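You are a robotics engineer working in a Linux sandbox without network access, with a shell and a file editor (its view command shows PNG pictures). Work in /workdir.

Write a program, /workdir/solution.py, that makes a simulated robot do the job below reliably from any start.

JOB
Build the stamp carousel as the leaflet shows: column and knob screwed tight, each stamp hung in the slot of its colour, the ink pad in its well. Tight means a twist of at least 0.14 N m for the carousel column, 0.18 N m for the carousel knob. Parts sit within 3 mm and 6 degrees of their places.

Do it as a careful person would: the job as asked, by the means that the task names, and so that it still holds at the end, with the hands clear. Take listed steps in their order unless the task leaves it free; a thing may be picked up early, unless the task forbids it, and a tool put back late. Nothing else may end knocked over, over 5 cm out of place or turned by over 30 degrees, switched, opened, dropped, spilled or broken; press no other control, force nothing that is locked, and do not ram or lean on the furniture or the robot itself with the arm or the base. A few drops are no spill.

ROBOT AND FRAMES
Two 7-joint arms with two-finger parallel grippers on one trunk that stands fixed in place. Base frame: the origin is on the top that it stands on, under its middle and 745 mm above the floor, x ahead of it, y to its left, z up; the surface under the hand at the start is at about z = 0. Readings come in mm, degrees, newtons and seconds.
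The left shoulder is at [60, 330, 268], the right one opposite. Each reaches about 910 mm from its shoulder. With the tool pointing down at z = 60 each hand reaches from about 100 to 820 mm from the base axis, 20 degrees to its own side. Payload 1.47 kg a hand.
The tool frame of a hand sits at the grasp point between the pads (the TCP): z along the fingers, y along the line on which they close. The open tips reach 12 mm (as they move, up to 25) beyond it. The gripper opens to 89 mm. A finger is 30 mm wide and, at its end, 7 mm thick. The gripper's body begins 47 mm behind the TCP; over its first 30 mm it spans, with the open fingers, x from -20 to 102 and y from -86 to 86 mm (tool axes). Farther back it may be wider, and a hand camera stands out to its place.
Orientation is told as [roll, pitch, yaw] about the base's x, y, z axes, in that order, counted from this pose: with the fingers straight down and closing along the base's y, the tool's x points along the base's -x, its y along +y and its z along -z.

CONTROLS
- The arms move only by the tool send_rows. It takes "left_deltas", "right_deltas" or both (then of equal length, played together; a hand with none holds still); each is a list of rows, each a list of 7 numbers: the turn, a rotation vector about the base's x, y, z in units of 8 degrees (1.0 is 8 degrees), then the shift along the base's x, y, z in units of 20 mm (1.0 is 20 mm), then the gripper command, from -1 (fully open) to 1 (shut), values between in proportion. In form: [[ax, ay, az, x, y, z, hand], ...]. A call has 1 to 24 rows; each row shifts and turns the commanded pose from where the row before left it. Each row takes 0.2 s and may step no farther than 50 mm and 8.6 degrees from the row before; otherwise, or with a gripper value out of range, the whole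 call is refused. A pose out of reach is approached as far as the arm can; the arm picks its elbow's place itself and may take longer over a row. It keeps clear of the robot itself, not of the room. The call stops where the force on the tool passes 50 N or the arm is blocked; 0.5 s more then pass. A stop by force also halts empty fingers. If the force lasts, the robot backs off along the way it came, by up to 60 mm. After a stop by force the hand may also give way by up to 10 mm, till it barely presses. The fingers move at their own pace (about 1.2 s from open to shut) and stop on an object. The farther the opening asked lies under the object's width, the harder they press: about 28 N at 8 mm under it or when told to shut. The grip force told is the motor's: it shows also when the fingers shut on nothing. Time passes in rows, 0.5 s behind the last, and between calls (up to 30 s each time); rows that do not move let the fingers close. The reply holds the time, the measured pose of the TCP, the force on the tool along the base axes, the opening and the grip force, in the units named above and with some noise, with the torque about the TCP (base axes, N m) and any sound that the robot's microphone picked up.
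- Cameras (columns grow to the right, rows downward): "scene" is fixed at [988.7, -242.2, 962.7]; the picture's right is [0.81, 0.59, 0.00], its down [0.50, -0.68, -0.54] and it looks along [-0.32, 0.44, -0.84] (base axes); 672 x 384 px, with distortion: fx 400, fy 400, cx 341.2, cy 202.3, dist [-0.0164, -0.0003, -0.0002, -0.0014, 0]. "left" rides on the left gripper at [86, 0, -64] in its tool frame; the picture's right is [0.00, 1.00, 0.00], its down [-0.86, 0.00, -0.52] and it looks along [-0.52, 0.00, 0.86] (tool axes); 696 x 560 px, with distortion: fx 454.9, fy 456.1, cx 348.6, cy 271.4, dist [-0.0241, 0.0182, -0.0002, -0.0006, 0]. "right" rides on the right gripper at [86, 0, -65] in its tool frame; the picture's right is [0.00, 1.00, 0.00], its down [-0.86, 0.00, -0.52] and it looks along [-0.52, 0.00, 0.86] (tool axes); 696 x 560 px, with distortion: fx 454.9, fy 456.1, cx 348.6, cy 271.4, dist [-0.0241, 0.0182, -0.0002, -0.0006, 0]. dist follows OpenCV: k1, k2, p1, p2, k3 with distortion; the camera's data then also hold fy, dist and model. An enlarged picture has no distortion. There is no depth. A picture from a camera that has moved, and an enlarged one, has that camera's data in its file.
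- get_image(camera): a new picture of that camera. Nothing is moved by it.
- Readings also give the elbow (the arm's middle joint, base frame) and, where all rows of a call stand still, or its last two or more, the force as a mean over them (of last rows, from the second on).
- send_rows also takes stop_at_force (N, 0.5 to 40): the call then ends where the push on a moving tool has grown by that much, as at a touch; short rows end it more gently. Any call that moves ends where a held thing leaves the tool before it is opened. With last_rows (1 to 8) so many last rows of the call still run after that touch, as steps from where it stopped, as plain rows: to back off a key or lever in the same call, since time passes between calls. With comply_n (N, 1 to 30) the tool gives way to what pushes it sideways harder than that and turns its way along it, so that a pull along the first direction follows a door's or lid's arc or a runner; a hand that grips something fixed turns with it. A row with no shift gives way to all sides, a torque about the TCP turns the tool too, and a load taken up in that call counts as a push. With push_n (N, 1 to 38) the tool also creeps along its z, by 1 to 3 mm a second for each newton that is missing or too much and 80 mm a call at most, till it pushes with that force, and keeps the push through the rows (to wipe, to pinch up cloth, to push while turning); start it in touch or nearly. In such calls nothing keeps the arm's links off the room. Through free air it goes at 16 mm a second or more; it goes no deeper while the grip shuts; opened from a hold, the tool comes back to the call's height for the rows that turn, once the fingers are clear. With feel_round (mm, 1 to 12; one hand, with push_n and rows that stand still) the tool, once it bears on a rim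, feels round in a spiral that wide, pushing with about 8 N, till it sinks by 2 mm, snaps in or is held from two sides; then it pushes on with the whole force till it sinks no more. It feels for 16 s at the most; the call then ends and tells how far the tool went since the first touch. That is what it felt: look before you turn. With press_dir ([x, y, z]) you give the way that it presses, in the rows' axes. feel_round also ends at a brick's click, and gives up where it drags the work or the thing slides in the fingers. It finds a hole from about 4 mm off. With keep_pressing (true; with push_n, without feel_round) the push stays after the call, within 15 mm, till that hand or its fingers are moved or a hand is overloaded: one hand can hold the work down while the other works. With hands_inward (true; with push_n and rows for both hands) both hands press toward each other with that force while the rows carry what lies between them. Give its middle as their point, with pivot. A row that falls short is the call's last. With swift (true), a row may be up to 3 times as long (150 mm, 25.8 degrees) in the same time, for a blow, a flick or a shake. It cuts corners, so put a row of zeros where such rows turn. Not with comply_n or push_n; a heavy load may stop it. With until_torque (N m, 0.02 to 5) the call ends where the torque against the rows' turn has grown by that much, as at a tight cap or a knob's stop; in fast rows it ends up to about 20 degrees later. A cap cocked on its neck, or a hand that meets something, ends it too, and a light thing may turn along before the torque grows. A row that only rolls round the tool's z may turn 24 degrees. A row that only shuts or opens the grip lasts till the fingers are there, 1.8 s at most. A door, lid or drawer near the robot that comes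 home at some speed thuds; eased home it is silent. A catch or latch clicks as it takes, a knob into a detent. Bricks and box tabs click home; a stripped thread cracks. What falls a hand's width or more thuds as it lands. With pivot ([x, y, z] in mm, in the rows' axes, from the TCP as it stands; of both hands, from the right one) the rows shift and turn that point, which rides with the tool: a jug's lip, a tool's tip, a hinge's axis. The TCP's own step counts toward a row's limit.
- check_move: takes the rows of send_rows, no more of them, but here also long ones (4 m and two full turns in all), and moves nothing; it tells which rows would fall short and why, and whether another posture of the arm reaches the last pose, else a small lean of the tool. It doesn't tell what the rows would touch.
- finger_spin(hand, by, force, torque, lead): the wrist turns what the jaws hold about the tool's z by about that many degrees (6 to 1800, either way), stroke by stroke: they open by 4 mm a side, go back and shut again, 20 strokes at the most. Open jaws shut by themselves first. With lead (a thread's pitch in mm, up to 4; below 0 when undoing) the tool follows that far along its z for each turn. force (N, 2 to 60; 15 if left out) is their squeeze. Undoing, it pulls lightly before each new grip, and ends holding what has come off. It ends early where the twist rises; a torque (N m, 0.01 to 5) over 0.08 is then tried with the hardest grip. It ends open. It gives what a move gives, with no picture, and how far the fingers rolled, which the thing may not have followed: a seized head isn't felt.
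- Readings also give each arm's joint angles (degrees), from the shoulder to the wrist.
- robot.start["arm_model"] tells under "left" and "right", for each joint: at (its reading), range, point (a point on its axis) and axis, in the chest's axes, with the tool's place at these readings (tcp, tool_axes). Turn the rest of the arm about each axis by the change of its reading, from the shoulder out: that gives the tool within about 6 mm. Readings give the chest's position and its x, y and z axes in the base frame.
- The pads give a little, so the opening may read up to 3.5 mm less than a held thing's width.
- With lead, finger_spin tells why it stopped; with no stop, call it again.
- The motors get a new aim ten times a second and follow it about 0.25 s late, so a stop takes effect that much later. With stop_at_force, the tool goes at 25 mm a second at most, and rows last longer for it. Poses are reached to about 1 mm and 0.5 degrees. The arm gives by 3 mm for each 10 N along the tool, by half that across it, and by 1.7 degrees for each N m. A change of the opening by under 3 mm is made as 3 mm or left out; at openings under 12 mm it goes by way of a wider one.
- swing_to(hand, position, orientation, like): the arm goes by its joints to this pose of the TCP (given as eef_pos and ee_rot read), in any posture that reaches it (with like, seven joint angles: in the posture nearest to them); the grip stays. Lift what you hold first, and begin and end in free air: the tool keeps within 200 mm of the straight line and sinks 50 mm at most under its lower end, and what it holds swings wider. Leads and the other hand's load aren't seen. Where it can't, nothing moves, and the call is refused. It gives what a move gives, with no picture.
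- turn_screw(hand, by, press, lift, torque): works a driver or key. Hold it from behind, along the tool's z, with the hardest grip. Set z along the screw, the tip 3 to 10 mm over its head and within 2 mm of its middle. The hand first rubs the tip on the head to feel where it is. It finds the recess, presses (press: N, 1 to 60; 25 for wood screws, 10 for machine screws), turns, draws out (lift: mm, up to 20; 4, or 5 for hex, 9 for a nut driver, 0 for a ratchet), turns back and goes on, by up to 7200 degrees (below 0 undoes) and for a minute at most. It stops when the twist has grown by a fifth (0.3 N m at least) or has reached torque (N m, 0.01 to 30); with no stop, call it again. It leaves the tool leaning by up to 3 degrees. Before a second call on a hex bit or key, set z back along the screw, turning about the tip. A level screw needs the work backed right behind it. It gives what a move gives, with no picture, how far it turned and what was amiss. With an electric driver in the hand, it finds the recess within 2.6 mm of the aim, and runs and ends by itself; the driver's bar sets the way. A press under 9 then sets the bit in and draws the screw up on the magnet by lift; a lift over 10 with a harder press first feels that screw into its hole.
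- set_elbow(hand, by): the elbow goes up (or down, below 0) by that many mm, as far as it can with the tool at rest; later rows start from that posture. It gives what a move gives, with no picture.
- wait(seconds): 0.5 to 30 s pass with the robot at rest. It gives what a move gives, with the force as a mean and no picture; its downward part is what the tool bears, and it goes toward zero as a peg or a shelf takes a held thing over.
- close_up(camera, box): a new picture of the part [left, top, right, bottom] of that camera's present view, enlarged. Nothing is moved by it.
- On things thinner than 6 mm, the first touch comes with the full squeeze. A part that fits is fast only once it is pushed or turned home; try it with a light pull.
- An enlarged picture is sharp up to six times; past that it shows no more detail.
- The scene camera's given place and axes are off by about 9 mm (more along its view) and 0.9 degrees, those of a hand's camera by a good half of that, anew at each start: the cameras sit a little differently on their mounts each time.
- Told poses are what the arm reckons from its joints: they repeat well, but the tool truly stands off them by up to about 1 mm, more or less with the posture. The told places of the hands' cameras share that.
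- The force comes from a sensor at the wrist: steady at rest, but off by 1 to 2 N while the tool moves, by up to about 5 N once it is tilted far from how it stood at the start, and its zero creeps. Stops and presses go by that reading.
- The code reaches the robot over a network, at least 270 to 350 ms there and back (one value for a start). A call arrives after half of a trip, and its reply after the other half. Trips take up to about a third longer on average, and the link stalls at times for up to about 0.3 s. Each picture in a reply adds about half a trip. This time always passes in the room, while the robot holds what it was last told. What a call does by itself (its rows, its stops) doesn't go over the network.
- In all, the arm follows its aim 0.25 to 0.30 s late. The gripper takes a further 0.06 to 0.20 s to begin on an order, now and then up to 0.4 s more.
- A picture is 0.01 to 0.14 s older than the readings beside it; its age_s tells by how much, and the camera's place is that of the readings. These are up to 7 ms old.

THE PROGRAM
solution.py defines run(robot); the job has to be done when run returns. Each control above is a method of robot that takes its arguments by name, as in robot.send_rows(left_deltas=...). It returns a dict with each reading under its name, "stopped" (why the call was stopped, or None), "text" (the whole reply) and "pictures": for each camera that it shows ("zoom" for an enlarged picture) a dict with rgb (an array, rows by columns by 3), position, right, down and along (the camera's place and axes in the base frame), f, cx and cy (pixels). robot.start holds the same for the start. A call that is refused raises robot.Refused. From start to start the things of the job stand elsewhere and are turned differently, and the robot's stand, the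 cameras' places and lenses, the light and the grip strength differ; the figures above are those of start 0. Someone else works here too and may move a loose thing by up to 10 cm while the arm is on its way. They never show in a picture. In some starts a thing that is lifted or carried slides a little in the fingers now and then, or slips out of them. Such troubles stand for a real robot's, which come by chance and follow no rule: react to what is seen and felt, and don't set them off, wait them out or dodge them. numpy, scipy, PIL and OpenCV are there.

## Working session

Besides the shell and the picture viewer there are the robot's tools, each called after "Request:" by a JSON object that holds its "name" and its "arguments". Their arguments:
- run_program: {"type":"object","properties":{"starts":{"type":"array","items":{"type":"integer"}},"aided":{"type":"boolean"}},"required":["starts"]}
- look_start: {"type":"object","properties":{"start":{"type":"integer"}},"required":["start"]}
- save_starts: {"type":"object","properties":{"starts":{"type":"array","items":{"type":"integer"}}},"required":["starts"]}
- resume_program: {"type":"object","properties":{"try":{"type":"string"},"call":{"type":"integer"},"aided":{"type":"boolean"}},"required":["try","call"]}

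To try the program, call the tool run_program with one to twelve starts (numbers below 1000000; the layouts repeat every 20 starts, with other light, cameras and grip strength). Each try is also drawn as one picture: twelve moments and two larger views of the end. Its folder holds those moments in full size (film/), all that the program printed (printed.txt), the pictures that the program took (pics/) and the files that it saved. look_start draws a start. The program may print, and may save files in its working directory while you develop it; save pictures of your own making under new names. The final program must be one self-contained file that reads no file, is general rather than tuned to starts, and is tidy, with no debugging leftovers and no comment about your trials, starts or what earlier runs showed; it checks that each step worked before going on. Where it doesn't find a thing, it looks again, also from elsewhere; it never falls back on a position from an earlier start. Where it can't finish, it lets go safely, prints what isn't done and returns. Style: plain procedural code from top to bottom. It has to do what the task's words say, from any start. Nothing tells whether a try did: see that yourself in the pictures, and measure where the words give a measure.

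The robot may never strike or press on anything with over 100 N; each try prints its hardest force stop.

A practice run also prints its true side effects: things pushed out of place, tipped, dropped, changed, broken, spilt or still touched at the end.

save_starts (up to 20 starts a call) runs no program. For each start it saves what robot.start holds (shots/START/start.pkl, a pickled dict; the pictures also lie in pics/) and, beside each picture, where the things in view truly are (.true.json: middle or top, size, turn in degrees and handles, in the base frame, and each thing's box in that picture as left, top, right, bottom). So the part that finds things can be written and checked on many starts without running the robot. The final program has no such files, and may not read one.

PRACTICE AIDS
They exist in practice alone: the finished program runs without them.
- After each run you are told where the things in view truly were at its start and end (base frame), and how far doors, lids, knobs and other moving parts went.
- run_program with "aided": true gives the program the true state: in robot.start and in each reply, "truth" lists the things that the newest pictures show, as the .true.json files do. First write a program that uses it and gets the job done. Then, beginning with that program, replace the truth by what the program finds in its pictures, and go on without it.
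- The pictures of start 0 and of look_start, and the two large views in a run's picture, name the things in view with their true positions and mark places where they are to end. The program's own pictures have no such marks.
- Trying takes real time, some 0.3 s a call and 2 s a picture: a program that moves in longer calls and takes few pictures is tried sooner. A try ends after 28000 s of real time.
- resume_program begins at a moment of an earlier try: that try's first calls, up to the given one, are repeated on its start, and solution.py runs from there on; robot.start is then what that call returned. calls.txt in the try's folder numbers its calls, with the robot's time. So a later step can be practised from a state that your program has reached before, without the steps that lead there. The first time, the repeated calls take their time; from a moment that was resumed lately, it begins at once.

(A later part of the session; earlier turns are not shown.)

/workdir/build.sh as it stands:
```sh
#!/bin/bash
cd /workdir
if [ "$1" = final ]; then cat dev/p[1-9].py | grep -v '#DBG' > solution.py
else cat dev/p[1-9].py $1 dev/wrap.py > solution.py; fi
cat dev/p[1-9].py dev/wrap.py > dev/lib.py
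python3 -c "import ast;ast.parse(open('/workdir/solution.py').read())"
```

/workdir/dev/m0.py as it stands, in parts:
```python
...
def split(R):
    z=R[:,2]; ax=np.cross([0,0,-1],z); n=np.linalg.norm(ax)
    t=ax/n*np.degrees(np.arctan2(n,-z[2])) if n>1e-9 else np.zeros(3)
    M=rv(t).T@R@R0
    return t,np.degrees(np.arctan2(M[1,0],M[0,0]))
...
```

```bash
cd /workdir; for d in runs/036_*; do echo "== $d"; grep -h "twists\| top " $d/out.txt | cut -c1-190; done
```

```text
== runs/036_start501
91 240s twists [0.0 7.5 10.3 13.3 16.3 22.9 22.6] rest -0.03 -0.02 
95 252s top column 3.41 -0.60 
245 577s twists [0.0 3.0 3.0 3.0 5.0 9.0 16.0 21.0 19.0 23.0 28.0] rest -0.01 -0.00 
249 588s top knob 4.10 0.10 
== runs/036_start504
95 242s twists [0.0 1.8 3.7 5.5 12.0 18.3 19.0 20.1 21.8] rest 0.01 -0.01 
99 254s top column 3.70 -0.30 
276 638s twists [0.0 2.1 3.0 2.0 2.0 7.0 12.0 17.0 21.0 25.0 28.0] rest -0.00 -0.00 
280 650s top knob 4.09 0.10 
== runs/036_start505
109 272s twists [0.0 4.3 6.0 10.8 13.0 17.4 17.2 15.4 10.3 5.6 8.9 16.5 19.0] rest 0.01 0.01 
114 285s top column 3.11 -0.90 
271 630s twists [0.0 1.9 2.9 2.8 2.8 6.8 14.8 14.8 17.8 18.8 19.6 19.5 23.5 26.4] rest 0.01 0.00 
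275 641s top knob 3.60 -0.40 
== runs/036_start508
94 242s twists [0.0 3.5 8.9 14.1 12.9 13.9 21.1 18.9] rest 0.02 0.01 
98 253s top column 3.61 -0.40 
234 549s twists [0.0 0.0 1.0 3.0 3.0 6.0 12.0 20.0 17.0 24.0 25.0] rest 0.00 0.00 
238 560s top knob 4.20 0.20 
== runs/036_start511
95 240s twists [0.0 -0.4 1.7 8.6 11.2 8.4 14.4 22.9 19.3] rest -0.01 -0.05 
99 252s top column 3.22 -0.80 
238 550s twists [0.0 3.0 3.0 3.0 4.0 7.0 13.8 18.9 14.0 19.8 18.9 21.0 26.7 23.6] rest -0.02 0.00 
242 561s top knob 3.79 -0.20 
== runs/036_start512
93 241s twists [0.0 5.6 3.9 4.0 9.7 13.2 18.4 16.2 21.4 23.8] rest 0.11 0.10 
97 253s top column 3.70 -0.30 
255 585s twists [0.0 3.0 3.0 3.0 2.0 4.0 7.0 10.0 15.0 17.0 20.0 21.0 21.0 20.0 13.1 15.1 25.0 23.0] rest -0.00 0.01 
259 595s top knob 4.11 0.10 
== runs/036_start514
107 272s twists [0.0 3.8 3.9 6.9 10.8 14.1 13.0 4.3 11.3 15.2 17.7 22.8] rest 0.01 0.02 
111 284s top column 3.49 -0.50 
297 702s twists [0.0 2.0 3.0 2.0 3.0 6.0 13.0 15.0 16.0 19.0 13.9 20.1 21.0 24.9 20.9 14.9 17.9 18.9 21.9 19.8 15.0 18.0 24.0 23.0 19.0 15.0] rest -0.01 -0.01 
301 711s top knob 3.91 -0.10 
== runs/036_start515
93 248s twists [0.0 0.4 4.3 9.4 10.4 17.7 18.6 23.8] rest -0.00 0.00 
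97 261s top column 3.67 -0.30 
264 631s twists [0.0 1.0 2.0 1.0 0.0 3.0 0.0 0.1 2.1 1.0 2.0 3.1 7.0 13.0 16.0 15.1 15.1 22.0 24.0 24.0 18.0 15.0 20.0 23.9 21.0 19.0] rest -0.00 -0.00 
268 641s top knob 3.91 -0.10 
== runs/036_start517
107 267s twists [0.0 2.9 6.8 8.9 16.6 15.7 18.1 18.0 20.2 24.3] rest 0.01 -0.03 
111 278s top column 3.50 -0.50 
288 664s twists [0.0 3.0 2.0 3.0 4.0 9.0 14.0 18.0 21.0 16.0 16.0 20.0 19.1 21.1 19.0 17.0 18.0 21.0 21.0 19.0 16.0 14.0 24.0 21.0 18.0 18.0] rest -0.02 -0.00 
292 672s top knob 3.71 -0.30 
== runs/036_start518
91 239s twists [0.0 8.4 12.9 15.3 5.1 22.1 21.4] rest 0.04 0.01 
95 251s top column 3.31 -0.70 
232 538s twists [0.0 3.0 3.0 2.0 3.0 6.0 13.0 16.0 16.0 22.0 28.0] rest -0.01 -0.01 
236 549s top knob 3.80 -0.20 
```

```bash
cd /workdir; cat runs/036_start501/printed.txt | cut -c1-200; cat dev/t43.py; cd dev; python3 t43.py 036 | cut -c1-220
```

```text
blue stamp: stopped in row 5 (left hand): the held thing left the tool; the commanded pose is now the measured one
pink stamp: stopped in row 8 (left hand): the held thing left the tool; the commanded pose is now the measured one
The carousel is built.
import pickle,glob,re,numpy as np,sys
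TN={'pad':'pad tin','base':'carousel base'}
for d in sorted(glob.glob('/workdir/runs/0*_start*')):
    no=int(d.split('/')[-1][:3])
    if no<int(sys.argv[1]) or no in (24,25): continue
    try: txt=open(d+'/out.txt').read()
    except: continue
    ns=[int(l.split()[0]) for l in txt.split('\n') if 'TROUBLE' in l and ('left the tool' in l or 'slipped' in l)]
    if not ns: continue
    try: L=pickle.load(open(d+'/log.pkl','rb'))
    except: continue
    for n in ns:
        a,b=pickle.loads(L['snaps'][n-1]); h=a['held']
        if not h: continue
        nm=h['name']; key=TN.get(nm) or (nm.split()[0]+' office' if 'stamp' in nm else nm)
        rd=L['log'][n-1][2]; p=np.array(rd[h['hand']+'_eef_pos']); 
        t=next((t for i in range(n+1,len(L['log'])) for t in L['log'][i][3] or [] if key in t['name']),None)
        k=L['log'][n-1][1]; rows=k.get(h['hand']+'_deltas') or []
        print(d.split('/')[-1].replace('_start','/'),n,nm.replace(' stamp',' s'),'rows',len(rows),'tcp',p.round().astype(int),'->',t and np.array(t['centre'],int),t and t['tilt'],'d',t and int(np.linalg.norm(np.array(t['centre'][:2])-p[:2])))
036/501 425 blue s rows 10 tcp [641 411 210] -> None None d None
036/501 461 pink s rows 14 tcp [558 587 160] -> None None d None
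036/505 41 column rows 16 tcp [485 184 210] -> None None d None
036/505 496 yellow s rows 24 tcp [597 595 160] -> None None d None
036/505 555 pad rows 5 tcp [469 195  77] -> None None d None
036/514 41 column rows 14 tcp [484 183 211] -> None None d None
036/514 160 sleeve rows 20 tcp [521 -97 159] -> None None d None
036/514 196 dish rows 16 tcp [510 -80 161] -> None None d None
036/514 464 orange s rows 24 tcp [636 598 161] -> None None d None
036/514 495 orange s rows 3 tcp [600 555  67] -> None None d None
036/514 509 orange s rows 3 tcp [592 559  70] -> None None d None
036/514 571 pad rows 3 tcp [421 528 113] -> None None d None
036/517 43 column rows 13 tcp [487 109 211] -> None None d None
036/517 460 green s rows 3 tcp [718 567 106] -> None None d None
```

```bash
cd /workdir; cat > chk2.py <<'EOF'
"""lines: start baseyaw wheelx wheely wheelyaw  red(x y) orange yellow green teal blue purple pink"""
import sys,numpy as np
for l in sys.stdin:
    v=list(map(float,l.split()))
    if not v: continue
    s,by,wx,wy,wa=v[:5]; P=np.array(v[5:]).reshape(8,2)-[wx,wy]; a=np.radians(wa+45*(np.arange(8)-2))
    r=P[:,0]*np.cos(a)+P[:,1]*np.sin(a); t=-P[:,0]*np.sin(a)+P[:,1]*np.cos(a)
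    print(int(s),'wheel-base %.0f  r %.1f..%.1f  |t|<=%.1f'%((wa-by+180)%360-180,r.min(),r.max(),abs(t).max()))
EOF
python3 chk2.py <<'EOF'
501 -112 568 281 -111 514 302 515 258 546 227 592 228 621 260 621 306 588 336 545 333
505 -105 524 315 -104 468 329 475 286 509 259 554 266 581 301 573 345 538 371 495 365
508 -15 572 225 -16 556 169 600 174 628 210 623 254 588 280 545 276 516 241 521 198
511 -166 640 216 -168 629 274 592 248 584 205 608 169 652 160 688 184 696 228 671 264
512 -27 510 288 -27 485 236 529 233 562 260 566 305 538 338 493 343 460 314 456 270
514 4 507 260 6 512 202 551 223 564 266 543 305 501 317 463 296 449 254 471 216
515 -112 634 269 -109 580 288 583 244 615 214 659 218 689 251 685 296 653 325 608 320
517 31 550 214 33 581 164 606 201 598 244 563 271 519 263 493 227 501 182 537 157
518 158 600 224 157 623 277 579 278 546 246 548 202 579 171 623 172 654 202 654 247
504 -93 596 272 -92 539 275 555 232 595 214 637 229 655 270 639 310 599 330 557 315
EOF
```

```text
501 wheel-base 1  r 56.9..58.6  |t|<=1.3
505 wheel-base 1  r 56.9..58.7  |t|<=1.0
508 wheel-base -1  r 57.3..58.7  |t|<=1.1
511 wheel-base -2  r 56.8..59.0  |t|<=1.3
512 wheel-base 0  r 56.4..59.0  |t|<=2.2
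514 wheel-base 2  r 56.8..58.3  |t|<=1.1
515 wheel-base 3  r 56.8..59.1  |t|<=1.9
517 wheel-base 2  r 56.6..58.8  |t|<=1.2
518 wheel-base -1  r 56.5..58.7  |t|<=1.8
504 wheel-base 1  r 57.1..59.4  |t|<=1.5
```

```bash
cd /workdir; cat > dev/t53.py <<'EOF'
import glob,re,collections
tot=collections.Counter(); bad=collections.Counter()
for d in sorted(glob.glob('/workdir/runs/03[1236]_start*')):
    L=open(d+'/out.txt').read().split('\n')
    if not any('TROUBLE' in l and ('left the tool' in l or 'slipped' in l) for l in L): continue
    plan=cur=None
    for l in L:
        m=re.match(r'\d+ \S+ plan (?:\w+ )?(\w+) (direct|relay) (\w+) \[(\d+) .*?\] (-?\d+)',l)
        if m: plan=(m[1],m[2],m[4],'lean%d'%(abs(int(m[5]))>=35))
        if ' gripped ' in l: cur=plan; tot[cur]+=1
        if 'TROUBLE' in l and ('left the tool' in l or 'slipped' in l): bad[cur]+=1
for k in sorted(tot): print(k,bad[k],'/',tot[k])
EOF
python3 dev/t53.py; grep -n "TROUBLE" runs/032_start308/out.txt | head -2 | cut -c1-150; cd dev; python3 t43.py 031 | grep -v None | cut -c1-120
```

```text
('column', 'direct', '55', 'lean0') 3 / 23
('column', 'relay', '55', 'lean1') 0 / 1
('dish', 'direct', '0', 'lean0') 1 / 20
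('dish', 'relay', '0', 'lean0') 1 / 10
('knob', 'direct', '20', 'lean0') 4 / 23
('knob', 'relay', '20', 'lean0') 0 / 6
('knob', 'relay', '20', 'lean1') 0 / 6
('pad', 'direct', '0', 'lean0') 4 / 21
('pad', 'relay', '0', 'lean0') 10 / 82
('ring', 'direct', '0', 'lean0') 1 / 20
('sleeve', 'direct', '0', 'lean0') 2 / 21
('sleeve', 'relay', '0', 'lean0') 2 / 3
('stamp', 'direct', '38', 'lean0') 18 / 169
('stamp', 'relay', '3', 'lean0') 3 / 12
('stamp', 'relay', '38', 'lean0') 2 / 20
('stamp', 'relay', '38', 'lean1') 6 / 34
('wheel', 'direct', '6', 'lean0') 1 / 20
97:145 340s TROUBLE stopped in row 5 (left hand): the held thing left the tool; the commanded pose is now the measured one
201:307 680s TROUBLE stopped in row 17 (left hand): the held thing left the tool; the commanded pose is now the measured one
031/102 198 dish rows 16 tcp [507 165 210] -> [505  93   7] 0 d 72
031/102 369 red s rows 21 tcp [558 386 259] -> [565 443  38] 0 d 57
031/102 546 pad rows 3 tcp [488 671  67] -> [487 674  18] 0 d 3
031/117 371 blue s rows 15 tcp [592 462 206] -> [716 467  17] 101 d 124
031/214 148 sleeve rows 3 tcp [537 -16  62] -> [534 -17  16] 0 d 3
031/214 162 sleeve rows 15 tcp [523 104 210] -> [535  42  16] 0 d 63
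031/214 434 orange s rows 24 tcp [633 454 160] -> [622 488  38] 0 d 35
031/220 343 red s rows 24 tcp [506 346 260] -> [559 345  30] 180 d 52
031/220 377 red s rows 3 tcp [616 451 112] -> [609 491  38] 0 d 40
031/220 485 teal s rows 3 tcp [618 551 113] -> [609 556  21] 94 d 9
031/220 689 pad rows 3 tcp [623 541 113] -> [623 541  18] 0 d 0
031/220 732 pad rows 15 tcp [448 755 130] -> [439 779  10] 0 d 25
031/220 912 pad rows 2 tcp [498 -48 113] -> [497 -48  18] 0 d 1
031/220 1156 pad rows 3 tcp [546 748  59] -> [545 748  10] 0 d 1
031/220 1246 pad rows 3 tcp [527 783  63] -> [530 784  10] 0 d 2
031/220 1366 pad rows 3 tcp [618 373  62] -> [621 376  10] 0 d 4
031/220 1395 pad rows 2 tcp [626 372 107] -> [639 375  10] 0 d 13
031/220 1541 pad rows 3 tcp [568 622  68] -> [568 621  18] 0 d 1
031/220 1674 pad rows 11 tcp [677 426 160] -> [702 383  25] 87 d 49
031/232 304 green s rows 3 tcp [516 648 110] -> [515 648  38] 0 d 0
031/232 452 yellow s rows 16 tcp [579 391 210] -> [541 508  21] 94 d 122
031/251 105 ring rows 3 tcp [590  20 118] -> [590  21  21] 0 d 0
031/251 186 knob rows 15 tcp [668 -44 212] -> [671 -86  20] 71 d 42
031/251 216 knob rows 16 tcp [514   2 211] -> [462 -27  20] 70 d 59
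031/251 434 purple s rows 17 tcp [655 439 210] -> [625 504  38] 0 d 71
031/251 468 yellow s rows 20 tcp [547 418 210] -> [586 473  21] 94 d 67
031/251 586 pad rows 24 tcp [534 652 161] -> [562 684  32] 80 d 42
032/305 337 pink s rows 16 tcp [586 493 211] -> [599 503  38] 0 d 16
032/305 458 yellow s rows 24 tcp [625 552 137] -> [608 570  21] 94 d 24
032/308 145 sleeve rows 24 tcp [636 -21 211] -> [637  -1  16] 180 d 20
032/308 307 blue s rows 21 tcp [520 339 210] -> [570 398  13] 94 d 77
032/308 488 purple s rows 24 tcp [690 508 160] -> [ 836  369 -709] 0 d 202
032/315 192 knob rows 3 tcp [528 -38 125] -> [547 -35  20] 70 d 19Traceback (most recent call last):
  File "/workdir/dev/t43.py", line 16, in <module>
    rd=L['log'][n-1][2]; p=np.array(rd[h['hand']+'_eef_pos']);
       ~~~~~~~~^^^^^
IndexError: list index out of range
```

```bash
cd /workdir; ./build.sh final; wc -l solution.py; grep -n -i "note(\|truth\|DBG\|open(\|pickle\|import \|print(\|trial\|run 0\|start [0-9]" solution.py | cut -c1-140; echo; grep -n "#" solution.py | grep -v "# -----" | sed 's/^\([0-9]*\):.*# /\1: /' | cut -c1-140; python3 -c "import solution; print(solution.run)"
```

```text
1981 solution.py
8:import functools
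10:import cv2
11:import numpy as np
12:from scipy.spatial.transform import Rotation
1915:            print(*arguments, trouble, sep=": ")
1981:    print(f"Not done: {', '.join(missing)}." if missing else "The carousel is built.")

16: Round parts as stacked tubes (from height, to height, inner radius, outer radius).
26: round the wheel
34: it stands as a wedge
45: the robot, its newest readings, the cameras' corrections and the jaws' commands
46: name -> what is known of that thing: kind, pos, rot
306: pictures are balanced so that the table shows this colour
307: to spare memory they are kept as whole numbers, with this many steps to a grey level
556: Hue from, hue to, least and greatest saturation, least and greatest brightness.
566: What a thing is first seen by: a shade, where that is on it, its least and greatest length, and least width.
580: How things rest, as (tilt, height of what they rest on): as laid out, and after a fall.
587: below these, the other ways to rest are tried too
588: what things rest on: the table, a board, the ring's supports or the base
589: the height allowed for at the edge of whatever else stands on the table
590: the table within reach
645: upright steel mirrors the table
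708: a push does not turn it end for end
746: a camera that is not yet calibrated misjudges its height and tilt
904: the cost of coming within each margin
905: the left upper arm has to pass over the leaflet
1128: Where a part can be held: (from height, to height, width, how far the fingertips go past the middle).
1135: spare: how much wider than a part the fingers are opened
1265: a part that was missed may lie lower than it looks
1435: The stack in the leaflet's order: height of each part's seat, and where it first comes to bear.
1440: less than it stands high when it bears on a rim
1441: a stamp's foot is this far below the wheel
1442: between hanging stamps the fingers open only this much wider than a head
1443: pitch, and the twist that counts as tight
1444: how far the wrist turns in one grip
1498: a lying sleeve is too short to be stood up on the table
1595: the wheel hides all that is under it
1631: it has only crept in the fingers
1725: a head alone does not tell the two apart
1947: tightening the knob may have turned it
<function run at 0x7fa43d08cfe0>
```

View /workdir/runs/036_start514/film.png

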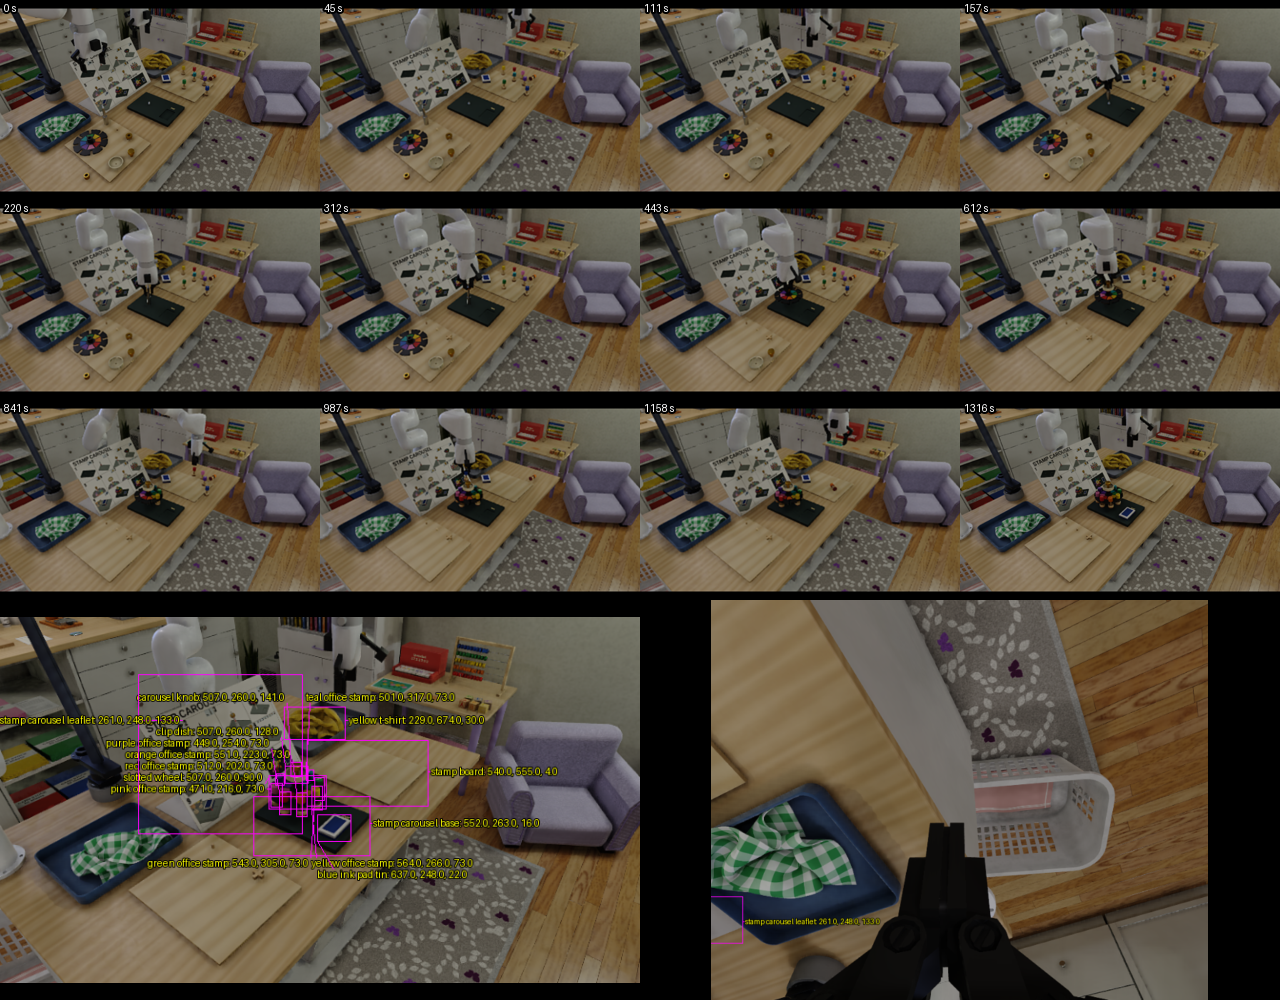

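Request:
{"name": "run_program", "arguments": {"starts": [600,602,603,606,607,609,610,613,616,619]}}

```text
start 600: the program ran to its end; ended at 1187 s after 530 calls; force stops 0; side effects: none; picture: runs/037_start600/film.png
truly, at the start (base frame, mm): stamp carousel base middle [540.0, 200.0, 16.0], turned 14.0 degrees; bearing ring middle [590.0, 20.0, 21.0], turned 0.0 degrees; red office stamp middle [514.0, 671.0, 38.0], turned 34.0 degrees; orange office stamp middle [712.0, 521.0, 30.0], turned -7.0 degrees; yellow office stamp middle [437.0, 673.0, 38.0], turned -40.0 degrees; green office stamp middle [708.0, 667.0, 30.0], turned -165.0 degrees; teal office stamp middle [754.0, 565.0, 13.0], turned -73.0 degrees; blue office stamp middle [499.0, 523.0, 38.0], turned -56.0 degrees; purple office stamp middle [580.0, 673.0, 38.0], turned 159.0 degrees; pink office stamp middle [552.0, 542.0, 38.0], turned 40.0 degrees; slotted wheel middle [472.0, -103.0, 22.0], turned 100.0 degrees; spacer sleeve middle [654.0, -38.0, 16.0], turned -65.0 degrees; clip dish middle [610.0, -121.0, 15.0], turned 68.0 degrees; blue ink pad tin middle [417.0, 579.0, 18.0], turned -110.0 degrees; carousel column middle [435.0, 20.0, 67.0], turned 0.0 degrees; carousel knob middle [718.0, -182.0, 16.0], turned 54.0 degrees
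truly, at the end (base frame, mm): stamp carousel base middle [540.0, 200.0, 16.0], turned 13.0 degrees; red office stamp middle [511.0, 133.0, 73.0], turned -62.0 degrees; orange office stamp middle [546.0, 158.0, 73.0], turned 67.0 degrees; yellow office stamp middle [554.0, 203.0, 73.0], turned -55.0 degrees; green office stamp middle [528.0, 238.0, 73.0], turned 25.0 degrees; teal office stamp middle [484.0, 245.0, 73.0], turned 174.0 degrees; blue office stamp middle [448.0, 219.0, 73.0], turned -118.0 degrees; purple office stamp middle [442.0, 176.0, 73.0], turned 142.0 degrees; pink office stamp middle [467.0, 141.0, 73.0], turned 69.0 degrees; slotted wheel middle [497.0, 190.0, 90.0], turned 13.0 degrees; clip dish middle [497.0, 190.0, 128.0], turned 61.0 degrees; blue ink pad tin middle [628.0, 200.0, 22.0], turned -167.0 degrees; carousel knob middle [496.0, 190.0, 141.0], turned 7.0 degrees; stamp board middle [540.0, 555.0, 4.0], turned 90.0 degrees; stamp carousel leaflet middle [263.0, 257.0, 133.0], turned 87.0 degrees; yellow t-shirt middle [229.0, 674.0, 30.0], its own corners (two of the hem, then the upper outer ends) [[247.0, 771.0, 6.0], [305.0, 621.0, 7.0], [265.0, 631.0, 6.0], [185.0, 754.0, 9.0]], the middle of its top edge [222.0, 646.0, 8.0], 22% lying open
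teal stamp: stopped in row 1 (left hand): the held thing left the tool; the commanded pose is now the measured one
pad: the fingers did not get hold of the pad
The carousel is built.

start 602: the program ran to its end; ended at 1284 s after 582 calls; force stops 0; side effects: none; picture: runs/037_start602/film.png
truly, at the start (base frame, mm): stamp carousel base middle [553.0, 268.0, 16.0], turned 10.0 degrees; bearing ring middle [590.0, 20.0, 21.0], turned 0.0 degrees; red office stamp middle [577.0, 532.0, 38.0], turned -155.0 degrees; orange office stamp middle [705.0, 608.0, 30.0], turned 177.0 degrees; yellow office stamp middle [749.0, 525.0, 13.0], turned -89.0 degrees; green office stamp middle [437.0, 592.0, 38.0], turned -56.0 degrees; teal office stamp middle [451.0, 466.0, 38.0], turned 59.0 degrees; blue office stamp middle [584.0, 483.0, 38.0], turned -172.0 degrees; purple office stamp middle [603.0, 726.0, 13.0], turned -167.0 degrees; pink office stamp middle [711.0, 690.0, 30.0], turned -21.0 degrees; slotted wheel middle [472.0, -103.0, 22.0], turned 100.0 degrees; spacer sleeve middle [587.0, -223.0, 8.0], turned 64.0 degrees; clip dish middle [701.0, -114.0, 13.0], turned -167.0 degrees; blue ink pad tin middle [487.0, 672.0, 18.0], turned 110.0 degrees; carousel column middle [435.0, 20.0, 67.0], turned 0.0 degrees; carousel knob middle [603.0, -101.0, 24.0], turned -169.0 degrees
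truly, at the end (base frame, mm): stamp carousel base middle [553.0, 269.0, 16.0], turned 10.0 degrees; red office stamp middle [520.0, 202.0, 73.0], turned 112.0 degrees; orange office stamp middle [558.0, 227.0, 73.0], turned -99.0 degrees; yellow office stamp middle [565.0, 272.0, 73.0], turned 31.0 degrees; green office stamp middle [541.0, 309.0, 73.0], turned -43.0 degrees; teal office stamp middle [498.0, 317.0, 73.0], turned -35.0 degrees; blue office stamp middle [461.0, 292.0, 73.0], turned 80.0 degrees; purple office stamp middle [453.0, 250.0, 73.0], turned 81.0 degrees; pink office stamp middle [478.0, 213.0, 73.0], turned 22.0 degrees; slotted wheel middle [509.0, 261.0, 90.0], turned 11.0 degrees; clip dish middle [509.0, 260.0, 128.0], turned -110.0 degrees; blue ink pad tin middle [641.0, 263.0, 22.0], turned 10.0 degrees; carousel knob middle [509.0, 261.0, 141.0], turned -150.0 degrees; stamp board middle [540.0, 555.0, 4.0], turned 90.0 degrees; stamp carousel leaflet middle [259.0, 251.0, 133.0], turned 86.0 degrees; yellow t-shirt middle [229.0, 674.0, 30.0], its own corners (two of the hem, then the upper outer ends) [[247.0, 771.0, 6.0], [305.0, 621.0, 7.0], [265.0, 631.0, 6.0], [185.0, 754.0, 9.0]], the middle of its top edge [222.0, 646.0, 8.0], 22% lying open
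sleeve: the fingers did not get hold of the sleeve
The carousel is built.

start 603: the program ran to its end; ended at 1163 s after 529 calls; force stops 0; side effects: none; picture: runs/037_start603/film.png
truly, at the start (base frame, mm): stamp carousel base middle [599.0, 270.0, 16.0], turned -81.0 degrees; bearing ring middle [574.0, 25.0, 21.0], turned 6.0 degrees; red office stamp middle [564.0, 706.0, 30.0], turned -142.0 degrees; orange office stamp middle [629.0, 722.0, 13.0], turned 1.0 degrees; yellow office stamp middle [631.0, 627.0, 38.0], turned -118.0 degrees; green office stamp middle [710.0, 658.0, 30.0], turned -120.0 degrees; teal office stamp middle [474.0, 731.0, 13.0], turned -173.0 degrees; blue office stamp middle [521.0, 493.0, 38.0], turned -139.0 degrees; purple office stamp middle [487.0, 595.0, 38.0], turned 119.0 degrees; pink office stamp middle [628.0, 513.0, 38.0], turned -140.0 degrees; slotted wheel middle [482.0, -195.0, 22.0], turned -149.0 degrees; spacer sleeve middle [495.0, 17.0, 16.0], turned 6.0 degrees; clip dish middle [671.0, -143.0, 15.0], turned 101.0 degrees; blue ink pad tin middle [413.0, 587.0, 18.0], turned 173.0 degrees; carousel column middle [420.0, 9.0, 67.0], turned 6.0 degrees; carousel knob middle [678.0, -63.0, 24.0], turned 22.0 degrees
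truly, at the end (base frame, mm): stamp carousel base middle [599.0, 270.0, 16.0], turned -81.0 degrees; red office stamp middle [536.0, 306.0, 73.0], turned -134.0 degrees; orange office stamp middle [558.0, 268.0, 73.0], turned 44.0 degrees; yellow office stamp middle [601.0, 259.0, 73.0], turned 132.0 degrees; green office stamp middle [639.0, 281.0, 73.0], turned -5.0 degrees; teal office stamp middle [649.0, 324.0, 73.0], turned -3.0 degrees; blue office stamp middle [626.0, 361.0, 73.0], turned -99.0 degrees; purple office stamp middle [584.0, 371.0, 73.0], turned 6.0 degrees; pink office stamp middle [545.0, 349.0, 73.0], turned 166.0 degrees; slotted wheel middle [592.0, 315.0, 90.0], turned -81.0 degrees; clip dish middle [592.0, 315.0, 128.0], turned -122.0 degrees; blue ink pad tin middle [593.0, 184.0, 22.0], turned 99.0 degrees; carousel knob middle [592.0, 315.0, 141.0], turned 35.0 degrees; stamp board middle [540.0, 555.0, 4.0], turned 90.0 degrees; stamp carousel leaflet middle [255.0, 254.0, 133.0], turned 90.0 degrees; yellow t-shirt middle [229.0, 674.0, 30.0], its own corners (two of the hem, then the upper outer ends) [[247.0, 771.0, 6.0], [305.0, 621.0, 7.0], [265.0, 631.0, 6.0], [185.0, 754.0, 9.0]], the middle of its top edge [222.0, 646.0, 8.0], 22% lying open
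The carousel is built.

start 606: the program ran to its end; ended at 1175 s after 521 calls; force stops 0; side effects: none; picture: runs/037_start606/film.png
truly, at the start (base frame, mm): stamp carousel base middle [555.0, 242.0, 16.0], turned -87.0 degrees; bearing ring middle [590.0, 20.0, 21.0], turned 0.0 degrees; red office stamp middle [750.0, 477.0, 13.0], turned 71.0 degrees; orange office stamp middle [696.0, 712.0, 30.0], turned -167.0 degrees; yellow office stamp middle [530.0, 712.0, 30.0], turned 25.0 degrees; green office stamp middle [711.0, 660.0, 30.0], turned -67.0 degrees; teal office stamp middle [505.0, 608.0, 38.0], turned 48.0 degrees; blue office stamp middle [439.0, 532.0, 38.0], turned -62.0 degrees; purple office stamp middle [681.0, 554.0, 38.0], turned -140.0 degrees; pink office stamp middle [556.0, 644.0, 38.0], turned 104.0 degrees; slotted wheel middle [472.0, -103.0, 22.0], turned 100.0 degrees; spacer sleeve middle [634.0, 9.0, 16.0], turned -34.0 degrees; clip dish middle [660.0, -129.0, 15.0], turned 173.0 degrees; blue ink pad tin middle [581.0, 466.0, 18.0], turned -171.0 degrees; carousel column middle [435.0, 20.0, 67.0], turned 0.0 degrees; carousel knob middle [592.0, -59.0, 24.0], turned -94.0 degrees
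truly, at the end (base frame, mm): stamp carousel base middle [555.0, 242.0, 16.0], turned -87.0 degrees; red office stamp middle [494.0, 283.0, 73.0], turned 125.0 degrees; orange office stamp middle [514.0, 243.0, 73.0], turned -165.0 degrees; yellow office stamp middle [554.0, 229.0, 73.0], turned -108.0 degrees; green office stamp middle [596.0, 247.0, 73.0], turned -8.0 degrees; teal office stamp middle [611.0, 289.0, 73.0], turned 20.0 degrees; blue office stamp middle [591.0, 329.0, 73.0], turned -43.0 degrees; purple office stamp middle [551.0, 344.0, 73.0], turned -64.0 degrees; pink office stamp middle [510.0, 326.0, 73.0], turned -15.0 degrees; slotted wheel middle [553.0, 286.0, 90.0], turned -88.0 degrees; clip dish middle [552.0, 286.0, 128.0], turned -104.0 degrees; blue ink pad tin middle [539.0, 156.0, 22.0], turned 93.0 degrees; carousel knob middle [552.0, 287.0, 141.0], turned -113.0 degrees; stamp board middle [540.0, 555.0, 4.0], turned 90.0 degrees; stamp carousel leaflet middle [261.0, 235.0, 133.0], turned 94.0 degrees; yellow t-shirt middle [229.0, 674.0, 30.0], its own corners (two of the hem, then the upper outer ends) [[247.0, 771.0, 6.0], [305.0, 621.0, 7.0], [265.0, 631.0, 6.0], [185.0, 754.0, 9.0]], the middle of its top edge [222.0, 646.0, 8.0], 22% lying open
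ring: the ring slipped out of the fingers
wheel: the wheel slipped out of the fingers
red stamp: the red stamp slipped out of the fingers
The carousel is built.

start 607: the program ran to its end; ended at 1455 s after 609 calls; force stops 0; side effects: none; picture: runs/037_start607/film.png
truly, at the start (base frame, mm): stamp carousel base middle [536.0, 253.0, 16.0], turned -132.0 degrees; bearing ring middle [590.0, 20.0, 21.0], turned 0.0 degrees; red office stamp middle [714.0, 686.0, 30.0], turned -68.0 degrees; orange office stamp middle [710.0, 520.0, 30.0], turned -51.0 degrees; yellow office stamp middle [424.0, 545.0, 38.0], turned 7.0 degrees; green office stamp middle [509.0, 638.0, 38.0], turned -156.0 degrees; teal office stamp middle [628.0, 581.0, 38.0], turned 155.0 degrees; blue office stamp middle [407.0, 626.0, 38.0], turned -115.0 degrees; purple office stamp middle [678.0, 594.0, 38.0], turned 170.0 degrees; pink office stamp middle [602.0, 665.0, 38.0], turned 122.0 degrees; slotted wheel middle [503.0, -153.0, 22.0], turned 175.0 degrees; spacer sleeve middle [710.0, -12.0, 8.0], turned 157.0 degrees; clip dish middle [644.0, -204.0, 12.0], turned -4.0 degrees; blue ink pad tin middle [445.0, 484.0, 18.0], turned -101.0 degrees; carousel column middle [435.0, 20.0, 67.0], turned 0.0 degrees; carousel knob middle [632.0, -74.0, 24.0], turned 0.0 degrees
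truly, at the end (base frame, mm): stamp carousel base middle [536.0, 253.0, 16.0], turned -132.0 degrees; red office stamp middle [523.0, 323.0, 73.0], turned -70.0 degrees; orange office stamp middle [510.0, 281.0, 73.0], turned -60.0 degrees; yellow office stamp middle [530.0, 241.0, 73.0], turned 28.0 degrees; green office stamp middle [572.0, 229.0, 73.0], turned 90.0 degrees; teal office stamp middle [611.0, 250.0, 73.0], turned 83.0 degrees; blue office stamp middle [623.0, 292.0, 73.0], turned -155.0 degrees; purple office stamp middle [603.0, 330.0, 73.0], turned 146.0 degrees; pink office stamp middle [561.0, 345.0, 73.0], turned 8.0 degrees; slotted wheel middle [567.0, 286.0, 90.0], turned -130.0 degrees; clip dish middle [567.0, 286.0, 128.0], turned 99.0 degrees; blue ink pad tin middle [465.0, 203.0, 22.0], turned 48.0 degrees; carousel knob middle [566.0, 286.0, 141.0], turned 65.0 degrees; stamp board middle [542.0, 556.0, 4.0], turned 95.0 degrees; stamp carousel leaflet middle [256.0, 242.0, 133.0], turned 89.0 degrees; yellow t-shirt middle [229.0, 674.0, 30.0], its own corners (two of the hem, then the upper outer ends) [[247.0, 771.0, 6.0], [305.0, 621.0, 7.0], [265.0, 631.0, 6.0], [185.0, 754.0, 9.0]], the middle of its top edge [222.0, 646.0, 8.0], 22% lying open
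knob: the fingers did not get hold of the knob
red stamp: the red stamp does not go into its slot
red stamp: the red stamp does not go into its slot
The carousel is built.

start 609: the program ran to its end; ended at 1101 s after 478 calls; force stops 0; side effects: none; picture: runs/037_start609/film.png
truly, at the start (base frame, mm): stamp carousel base middle [563.0, 257.0, 16.0], turned 77.0 degrees; bearing ring middle [590.0, 20.0, 21.0], turned 0.0 degrees; red office stamp middle [531.0, 561.0, 38.0], turned 55.0 degrees; orange office stamp middle [492.0, 617.0, 38.0], turned 97.0 degrees; yellow office stamp middle [405.0, 645.0, 38.0], turned 166.0 degrees; green office stamp middle [639.0, 528.0, 38.0], turned 36.0 degrees; teal office stamp middle [694.0, 715.0, 30.0], turned -137.0 degrees; blue office stamp middle [713.0, 605.0, 30.0], turned 144.0 degrees; purple office stamp middle [456.0, 510.0, 38.0], turned 147.0 degrees; pink office stamp middle [393.0, 487.0, 38.0], turned 67.0 degrees; slotted wheel middle [475.0, -174.0, 22.0], turned -156.0 degrees; spacer sleeve middle [557.0, -27.0, 16.0], turned -164.0 degrees; clip dish middle [713.0, -196.0, 11.0], turned 176.0 degrees; blue ink pad tin middle [506.0, 698.0, 15.0], turned 22.0 degrees; carousel column middle [435.0, 20.0, 67.0], turned 0.0 degrees; carousel knob middle [619.0, -91.0, 24.0], turned 21.0 degrees
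truly, at the end (base frame, mm): stamp carousel base middle [563.0, 257.0, 16.0], turned 77.0 degrees; red office stamp middle [608.0, 198.0, 73.0], turned 9.0 degrees; orange office stamp middle [603.0, 241.0, 73.0], turned 95.0 degrees; yellow office stamp middle [569.0, 269.0, 73.0], turned -163.0 degrees; green office stamp middle [525.0, 264.0, 73.0], turned -46.0 degrees; teal office stamp middle [498.0, 228.0, 73.0], turned 177.0 degrees; blue office stamp middle [503.0, 184.0, 73.0], turned 145.0 degrees; purple office stamp middle [537.0, 158.0, 73.0], turned 15.0 degrees; pink office stamp middle [582.0, 163.0, 73.0], turned -25.0 degrees; slotted wheel middle [553.0, 213.0, 90.0], turned 74.0 degrees; clip dish middle [553.0, 214.0, 128.0], turned 156.0 degrees; blue ink pad tin middle [603.0, 335.0, 22.0], turned 76.0 degrees; carousel knob middle [553.0, 213.0, 141.0], turned 36.0 degrees; stamp board middle [540.0, 555.0, 4.0], turned 90.0 degrees; stamp carousel leaflet middle [261.0, 235.0, 133.0], turned 92.0 degrees; yellow t-shirt middle [229.0, 674.0, 30.0], its own corners (two of the hem, then the upper outer ends) [[247.0, 771.0, 6.0], [305.0, 621.0, 7.0], [265.0, 631.0, 6.0], [185.0, 754.0, 9.0]], the middle of its top edge [222.0, 646.0, 8.0], 22% lying open
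pink stamp: the pink stamp is not seen in its place
The carousel is built.

start 610: the program ran to its end; ended at 1385 s after 617 calls; force stops 0; side effects: none; picture: runs/037_start610/film.png
truly, at the start (base frame, mm): stamp carousel base middle [589.0, 253.0, 16.0], turned 179.0 degrees; bearing ring middle [578.0, 23.0, 21.0], turned 3.0 degrees; red office stamp middle [582.0, 581.0, 38.0], turned 158.0 degrees; orange office stamp middle [490.0, 508.0, 38.0], turned -105.0 degrees; yellow office stamp middle [362.0, 543.0, 30.0], turned -137.0 degrees; green office stamp middle [345.0, 480.0, 13.0], turned -81.0 degrees; teal office stamp middle [749.0, 553.0, 13.0], turned 94.0 degrees; blue office stamp middle [714.0, 691.0, 30.0], turned -35.0 degrees; purple office stamp middle [601.0, 695.0, 30.0], turned -178.0 degrees; pink office stamp middle [426.0, 645.0, 38.0], turned 11.0 degrees; slotted wheel middle [505.0, -132.0, 22.0], turned -66.0 degrees; spacer sleeve middle [632.0, 3.0, 16.0], turned -149.0 degrees; clip dish middle [707.0, -152.0, 12.0], turned 68.0 degrees; blue ink pad tin middle [507.0, 686.0, 16.0], turned -170.0 degrees; carousel column middle [423.0, 16.0, 67.0], turned 3.0 degrees; carousel knob middle [668.0, -48.0, 24.0], turned 139.0 degrees
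truly, at the end (base frame, mm): stamp carousel base middle [589.0, 253.0, 16.0], turned 179.0 degrees; red office stamp middle [637.0, 309.0, 73.0], turned -144.0 degrees; orange office stamp middle [595.0, 295.0, 73.0], turned 179.0 degrees; yellow office stamp middle [576.0, 254.0, 73.0], turned 161.0 degrees; green office stamp middle [592.0, 214.0, 73.0], turned 44.0 degrees; teal office stamp middle [632.0, 195.0, 73.0], turned -33.0 degrees; blue office stamp middle [673.0, 209.0, 73.0], turned -70.0 degrees; purple office stamp middle [692.0, 250.0, 73.0], turned 149.0 degrees; pink office stamp middle [677.0, 292.0, 73.0], turned 10.0 degrees; slotted wheel middle [634.0, 252.0, 90.0], turned 177.0 degrees; clip dish middle [633.0, 252.0, 128.0], turned 67.0 degrees; blue ink pad tin middle [505.0, 274.0, 22.0], turned -1.0 degrees; carousel knob middle [634.0, 252.0, 141.0], turned 148.0 degrees; stamp board middle [540.0, 555.0, 4.0], turned 90.0 degrees; stamp carousel leaflet middle [260.0, 245.0, 133.0], turned 90.0 degrees; yellow t-shirt middle [229.0, 674.0, 30.0], its own corners (two of the hem, then the upper outer ends) [[247.0, 771.0, 6.0], [305.0, 621.0, 7.0], [265.0, 631.0, 6.0], [185.0, 754.0, 9.0]], the middle of its top edge [222.0, 646.0, 8.0], 22% lying open
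wheel: the fingers did not get hold of the wheel
dish: the base is not where it was
The carousel is built.

start 613: the program ran to its end; ended at 1219 s after 560 calls; force stops 0; side effects: none; picture: runs/037_start613/film.png
truly, at the start (base frame, mm): stamp carousel base middle [575.0, 268.0, 16.0], turned 91.0 degrees; bearing ring middle [590.0, 20.0, 21.0], turned 0.0 degrees; red office stamp middle [579.0, 662.0, 38.0], turned 145.0 degrees; orange office stamp middle [559.0, 491.0, 38.0], turned -13.0 degrees; yellow office stamp middle [632.0, 474.0, 38.0], turned 9.0 degrees; green office stamp middle [599.0, 579.0, 38.0], turned -58.0 degrees; teal office stamp middle [670.0, 529.0, 38.0], turned 63.0 degrees; blue office stamp middle [451.0, 660.0, 38.0], turned -131.0 degrees; purple office stamp middle [362.0, 627.0, 30.0], turned -136.0 degrees; pink office stamp middle [752.0, 628.0, 13.0], turned 85.0 degrees; slotted wheel middle [488.0, -194.0, 21.0], turned -4.0 degrees; spacer sleeve middle [609.0, -36.0, 16.0], turned -129.0 degrees; clip dish middle [630.0, -140.0, 15.0], turned 0.0 degrees; blue ink pad tin middle [424.0, 482.0, 18.0], turned 172.0 degrees; carousel column middle [435.0, 20.0, 67.0], turned 0.0 degrees; carousel knob middle [747.0, -171.0, 16.0], turned -26.0 degrees
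truly, at the end (base frame, mm): stamp carousel base middle [575.0, 268.0, 16.0], turned 91.0 degrees; red office stamp middle [634.0, 225.0, 73.0], turned 118.0 degrees; orange office stamp middle [614.0, 267.0, 73.0], turned 19.0 degrees; yellow office stamp middle [572.0, 281.0, 73.0], turned -108.0 degrees; green office stamp middle [532.0, 261.0, 73.0], turned -72.0 degrees; teal office stamp middle [517.0, 219.0, 73.0], turned 52.0 degrees; blue office stamp middle [537.0, 180.0, 73.0], turned -129.0 degrees; purple office stamp middle [578.0, 164.0, 73.0], turned 168.0 degrees; pink office stamp middle [618.0, 184.0, 73.0], turned -146.0 degrees; slotted wheel middle [575.0, 223.0, 90.0], turned 93.0 degrees; clip dish middle [576.0, 223.0, 128.0], turned 41.0 degrees; blue ink pad tin middle [595.0, 352.0, 22.0], turned -89.0 degrees; carousel knob middle [576.0, 223.0, 141.0], turned 109.0 degrees; stamp board middle [540.0, 555.0, 4.0], turned 90.0 degrees; stamp carousel leaflet middle [266.0, 240.0, 133.0], turned 87.0 degrees; yellow t-shirt middle [229.0, 674.0, 30.0], its own corners (two of the hem, then the upper outer ends) [[247.0, 771.0, 6.0], [305.0, 621.0, 7.0], [265.0, 631.0, 6.0], [185.0, 754.0, 9.0]], the middle of its top edge [222.0, 646.0, 8.0], 22% lying open
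The carousel is built.

start 616: the program ran to its end; ended at 1361 s after 583 calls; force stops 0; side effects: none; picture: runs/037_start616/film.png
truly, at the start (base frame, mm): stamp carousel base middle [569.0, 228.0, 16.0], turned -156.0 degrees; bearing ring middle [590.0, 20.0, 21.0], turned 0.0 degrees; red office stamp middle [587.0, 512.0, 38.0], turned -170.0 degrees; orange office stamp middle [747.0, 530.0, 13.0], turned 105.0 degrees; yellow office stamp middle [642.0, 627.0, 38.0], turned -148.0 degrees; green office stamp middle [737.0, 465.0, 13.0], turned -55.0 degrees; teal office stamp middle [658.0, 714.0, 30.0], turned 115.0 degrees; blue office stamp middle [426.0, 517.0, 38.0], turned -112.0 degrees; purple office stamp middle [706.0, 583.0, 30.0], turned -168.0 degrees; pink office stamp middle [750.0, 647.0, 13.0], turned -104.0 degrees; slotted wheel middle [472.0, -103.0, 22.0], turned 100.0 degrees; spacer sleeve middle [475.0, 15.0, 16.0], turned -96.0 degrees; clip dish middle [618.0, -201.0, 12.0], turned 44.0 degrees; blue ink pad tin middle [487.0, 695.0, 15.0], turned 154.0 degrees; carousel column middle [435.0, 20.0, 67.0], turned 0.0 degrees; carousel knob middle [680.0, -57.0, 24.0], turned 173.0 degrees
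truly, at the end (base frame, mm): stamp carousel base middle [569.0, 228.0, 16.0], turned -156.0 degrees; red office stamp middle [587.0, 300.0, 73.0], turned 108.0 degrees; orange office stamp middle [557.0, 267.0, 73.0], turned -80.0 degrees; yellow office stamp middle [557.0, 224.0, 73.0], turned 129.0 degrees; green office stamp middle [589.0, 192.0, 73.0], turned -19.0 degrees; teal office stamp middle [633.0, 193.0, 73.0], turned -163.0 degrees; blue office stamp middle [664.0, 225.0, 73.0], turned -166.0 degrees; purple office stamp middle [662.0, 269.0, 73.0], turned -159.0 degrees; pink office stamp middle [631.0, 300.0, 73.0], turned -144.0 degrees; slotted wheel middle [609.0, 246.0, 90.0], turned -157.0 degrees; clip dish middle [610.0, 247.0, 128.0], turned 100.0 degrees; blue ink pad tin middle [483.0, 212.0, 22.0], turned 23.0 degrees; carousel knob middle [610.0, 247.0, 141.0], turned 175.0 degrees; stamp board middle [540.0, 555.0, 4.0], turned 90.0 degrees; stamp carousel leaflet middle [266.0, 245.0, 133.0], turned 90.0 degrees; yellow t-shirt middle [229.0, 674.0, 30.0], its own corners (two of the hem, then the upper outer ends) [[247.0, 771.0, 6.0], [305.0, 621.0, 7.0], [265.0, 631.0, 6.0], [185.0, 754.0, 9.0]], the middle of its top edge [222.0, 646.0, 8.0], 22% lying open
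dish: the dish slipped out of the fingers
The carousel is built.

start 619: the program ran to its end; ended at 1103 s after 491 calls; force stops 0; side effects: none; picture: runs/037_start619/film.png
truly, at the start (base frame, mm): stamp carousel base middle [559.0, 245.0, 16.0], turned -142.0 degrees; bearing ring middle [590.0, 20.0, 21.0], turned 0.0 degrees; red office stamp middle [709.0, 620.0, 30.0], turned 74.0 degrees; orange office stamp middle [715.0, 674.0, 30.0], turned -2.0 degrees; yellow office stamp middle [426.0, 562.0, 38.0], turned 68.0 degrees; green office stamp middle [456.0, 652.0, 38.0], turned 167.0 degrees; teal office stamp middle [556.0, 708.0, 30.0], turned -138.0 degrees; blue office stamp middle [575.0, 576.0, 38.0], turned 133.0 degrees; purple office stamp middle [662.0, 528.0, 38.0], turned 142.0 degrees; pink office stamp middle [714.0, 470.0, 30.0], turned 48.0 degrees; slotted wheel middle [481.0, -174.0, 22.0], turned 80.0 degrees; spacer sleeve middle [510.0, 20.0, 16.0], turned 0.0 degrees; clip dish middle [657.0, -111.0, 15.0], turned -5.0 degrees; blue ink pad tin middle [433.0, 474.0, 18.0], turned -149.0 degrees; carousel column middle [435.0, 20.0, 67.0], turned 0.0 degrees; carousel knob middle [688.0, -47.0, 24.0], turned -178.0 degrees
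truly, at the end (base frame, mm): stamp carousel base middle [559.0, 245.0, 16.0], turned -142.0 degrees; red office stamp middle [562.0, 320.0, 73.0], turned -42.0 degrees; orange office stamp middle [536.0, 282.0, 73.0], turned -42.0 degrees; yellow office stamp middle [549.0, 240.0, 73.0], turned 71.0 degrees; green office stamp middle [585.0, 215.0, 73.0], turned 21.0 degrees; teal office stamp middle [629.0, 225.0, 73.0], turned 136.0 degrees; blue office stamp middle [652.0, 263.0, 73.0], turned 94.0 degrees; purple office stamp middle [643.0, 306.0, 73.0], turned -167.0 degrees; pink office stamp middle [605.0, 329.0, 73.0], turned 113.0 degrees; slotted wheel middle [595.0, 272.0, 90.0], turned -145.0 degrees; clip dish middle [595.0, 272.0, 128.0], turned -65.0 degrees; blue ink pad tin middle [481.0, 209.0, 22.0], turned 38.0 degrees; carousel knob middle [595.0, 272.0, 141.0], turned -169.0 degrees; stamp board middle [533.0, 546.0, 4.0], turned 92.0 degrees; stamp carousel leaflet middle [262.0, 241.0, 133.0], turned 90.0 degrees; yellow t-shirt middle [229.0, 674.0, 30.0], its own corners (two of the hem, then the upper outer ends) [[247.0, 771.0, 6.0], [305.0, 621.0, 7.0], [265.0, 631.0, 6.0], [185.0, 754.0, 9.0]], the middle of its top edge [222.0, 646.0, 8.0], 22% lying open
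green stamp: stopped in row 1 (left hand): the held thing left the tool; the commanded pose is now the measured one
The carousel is built.
```

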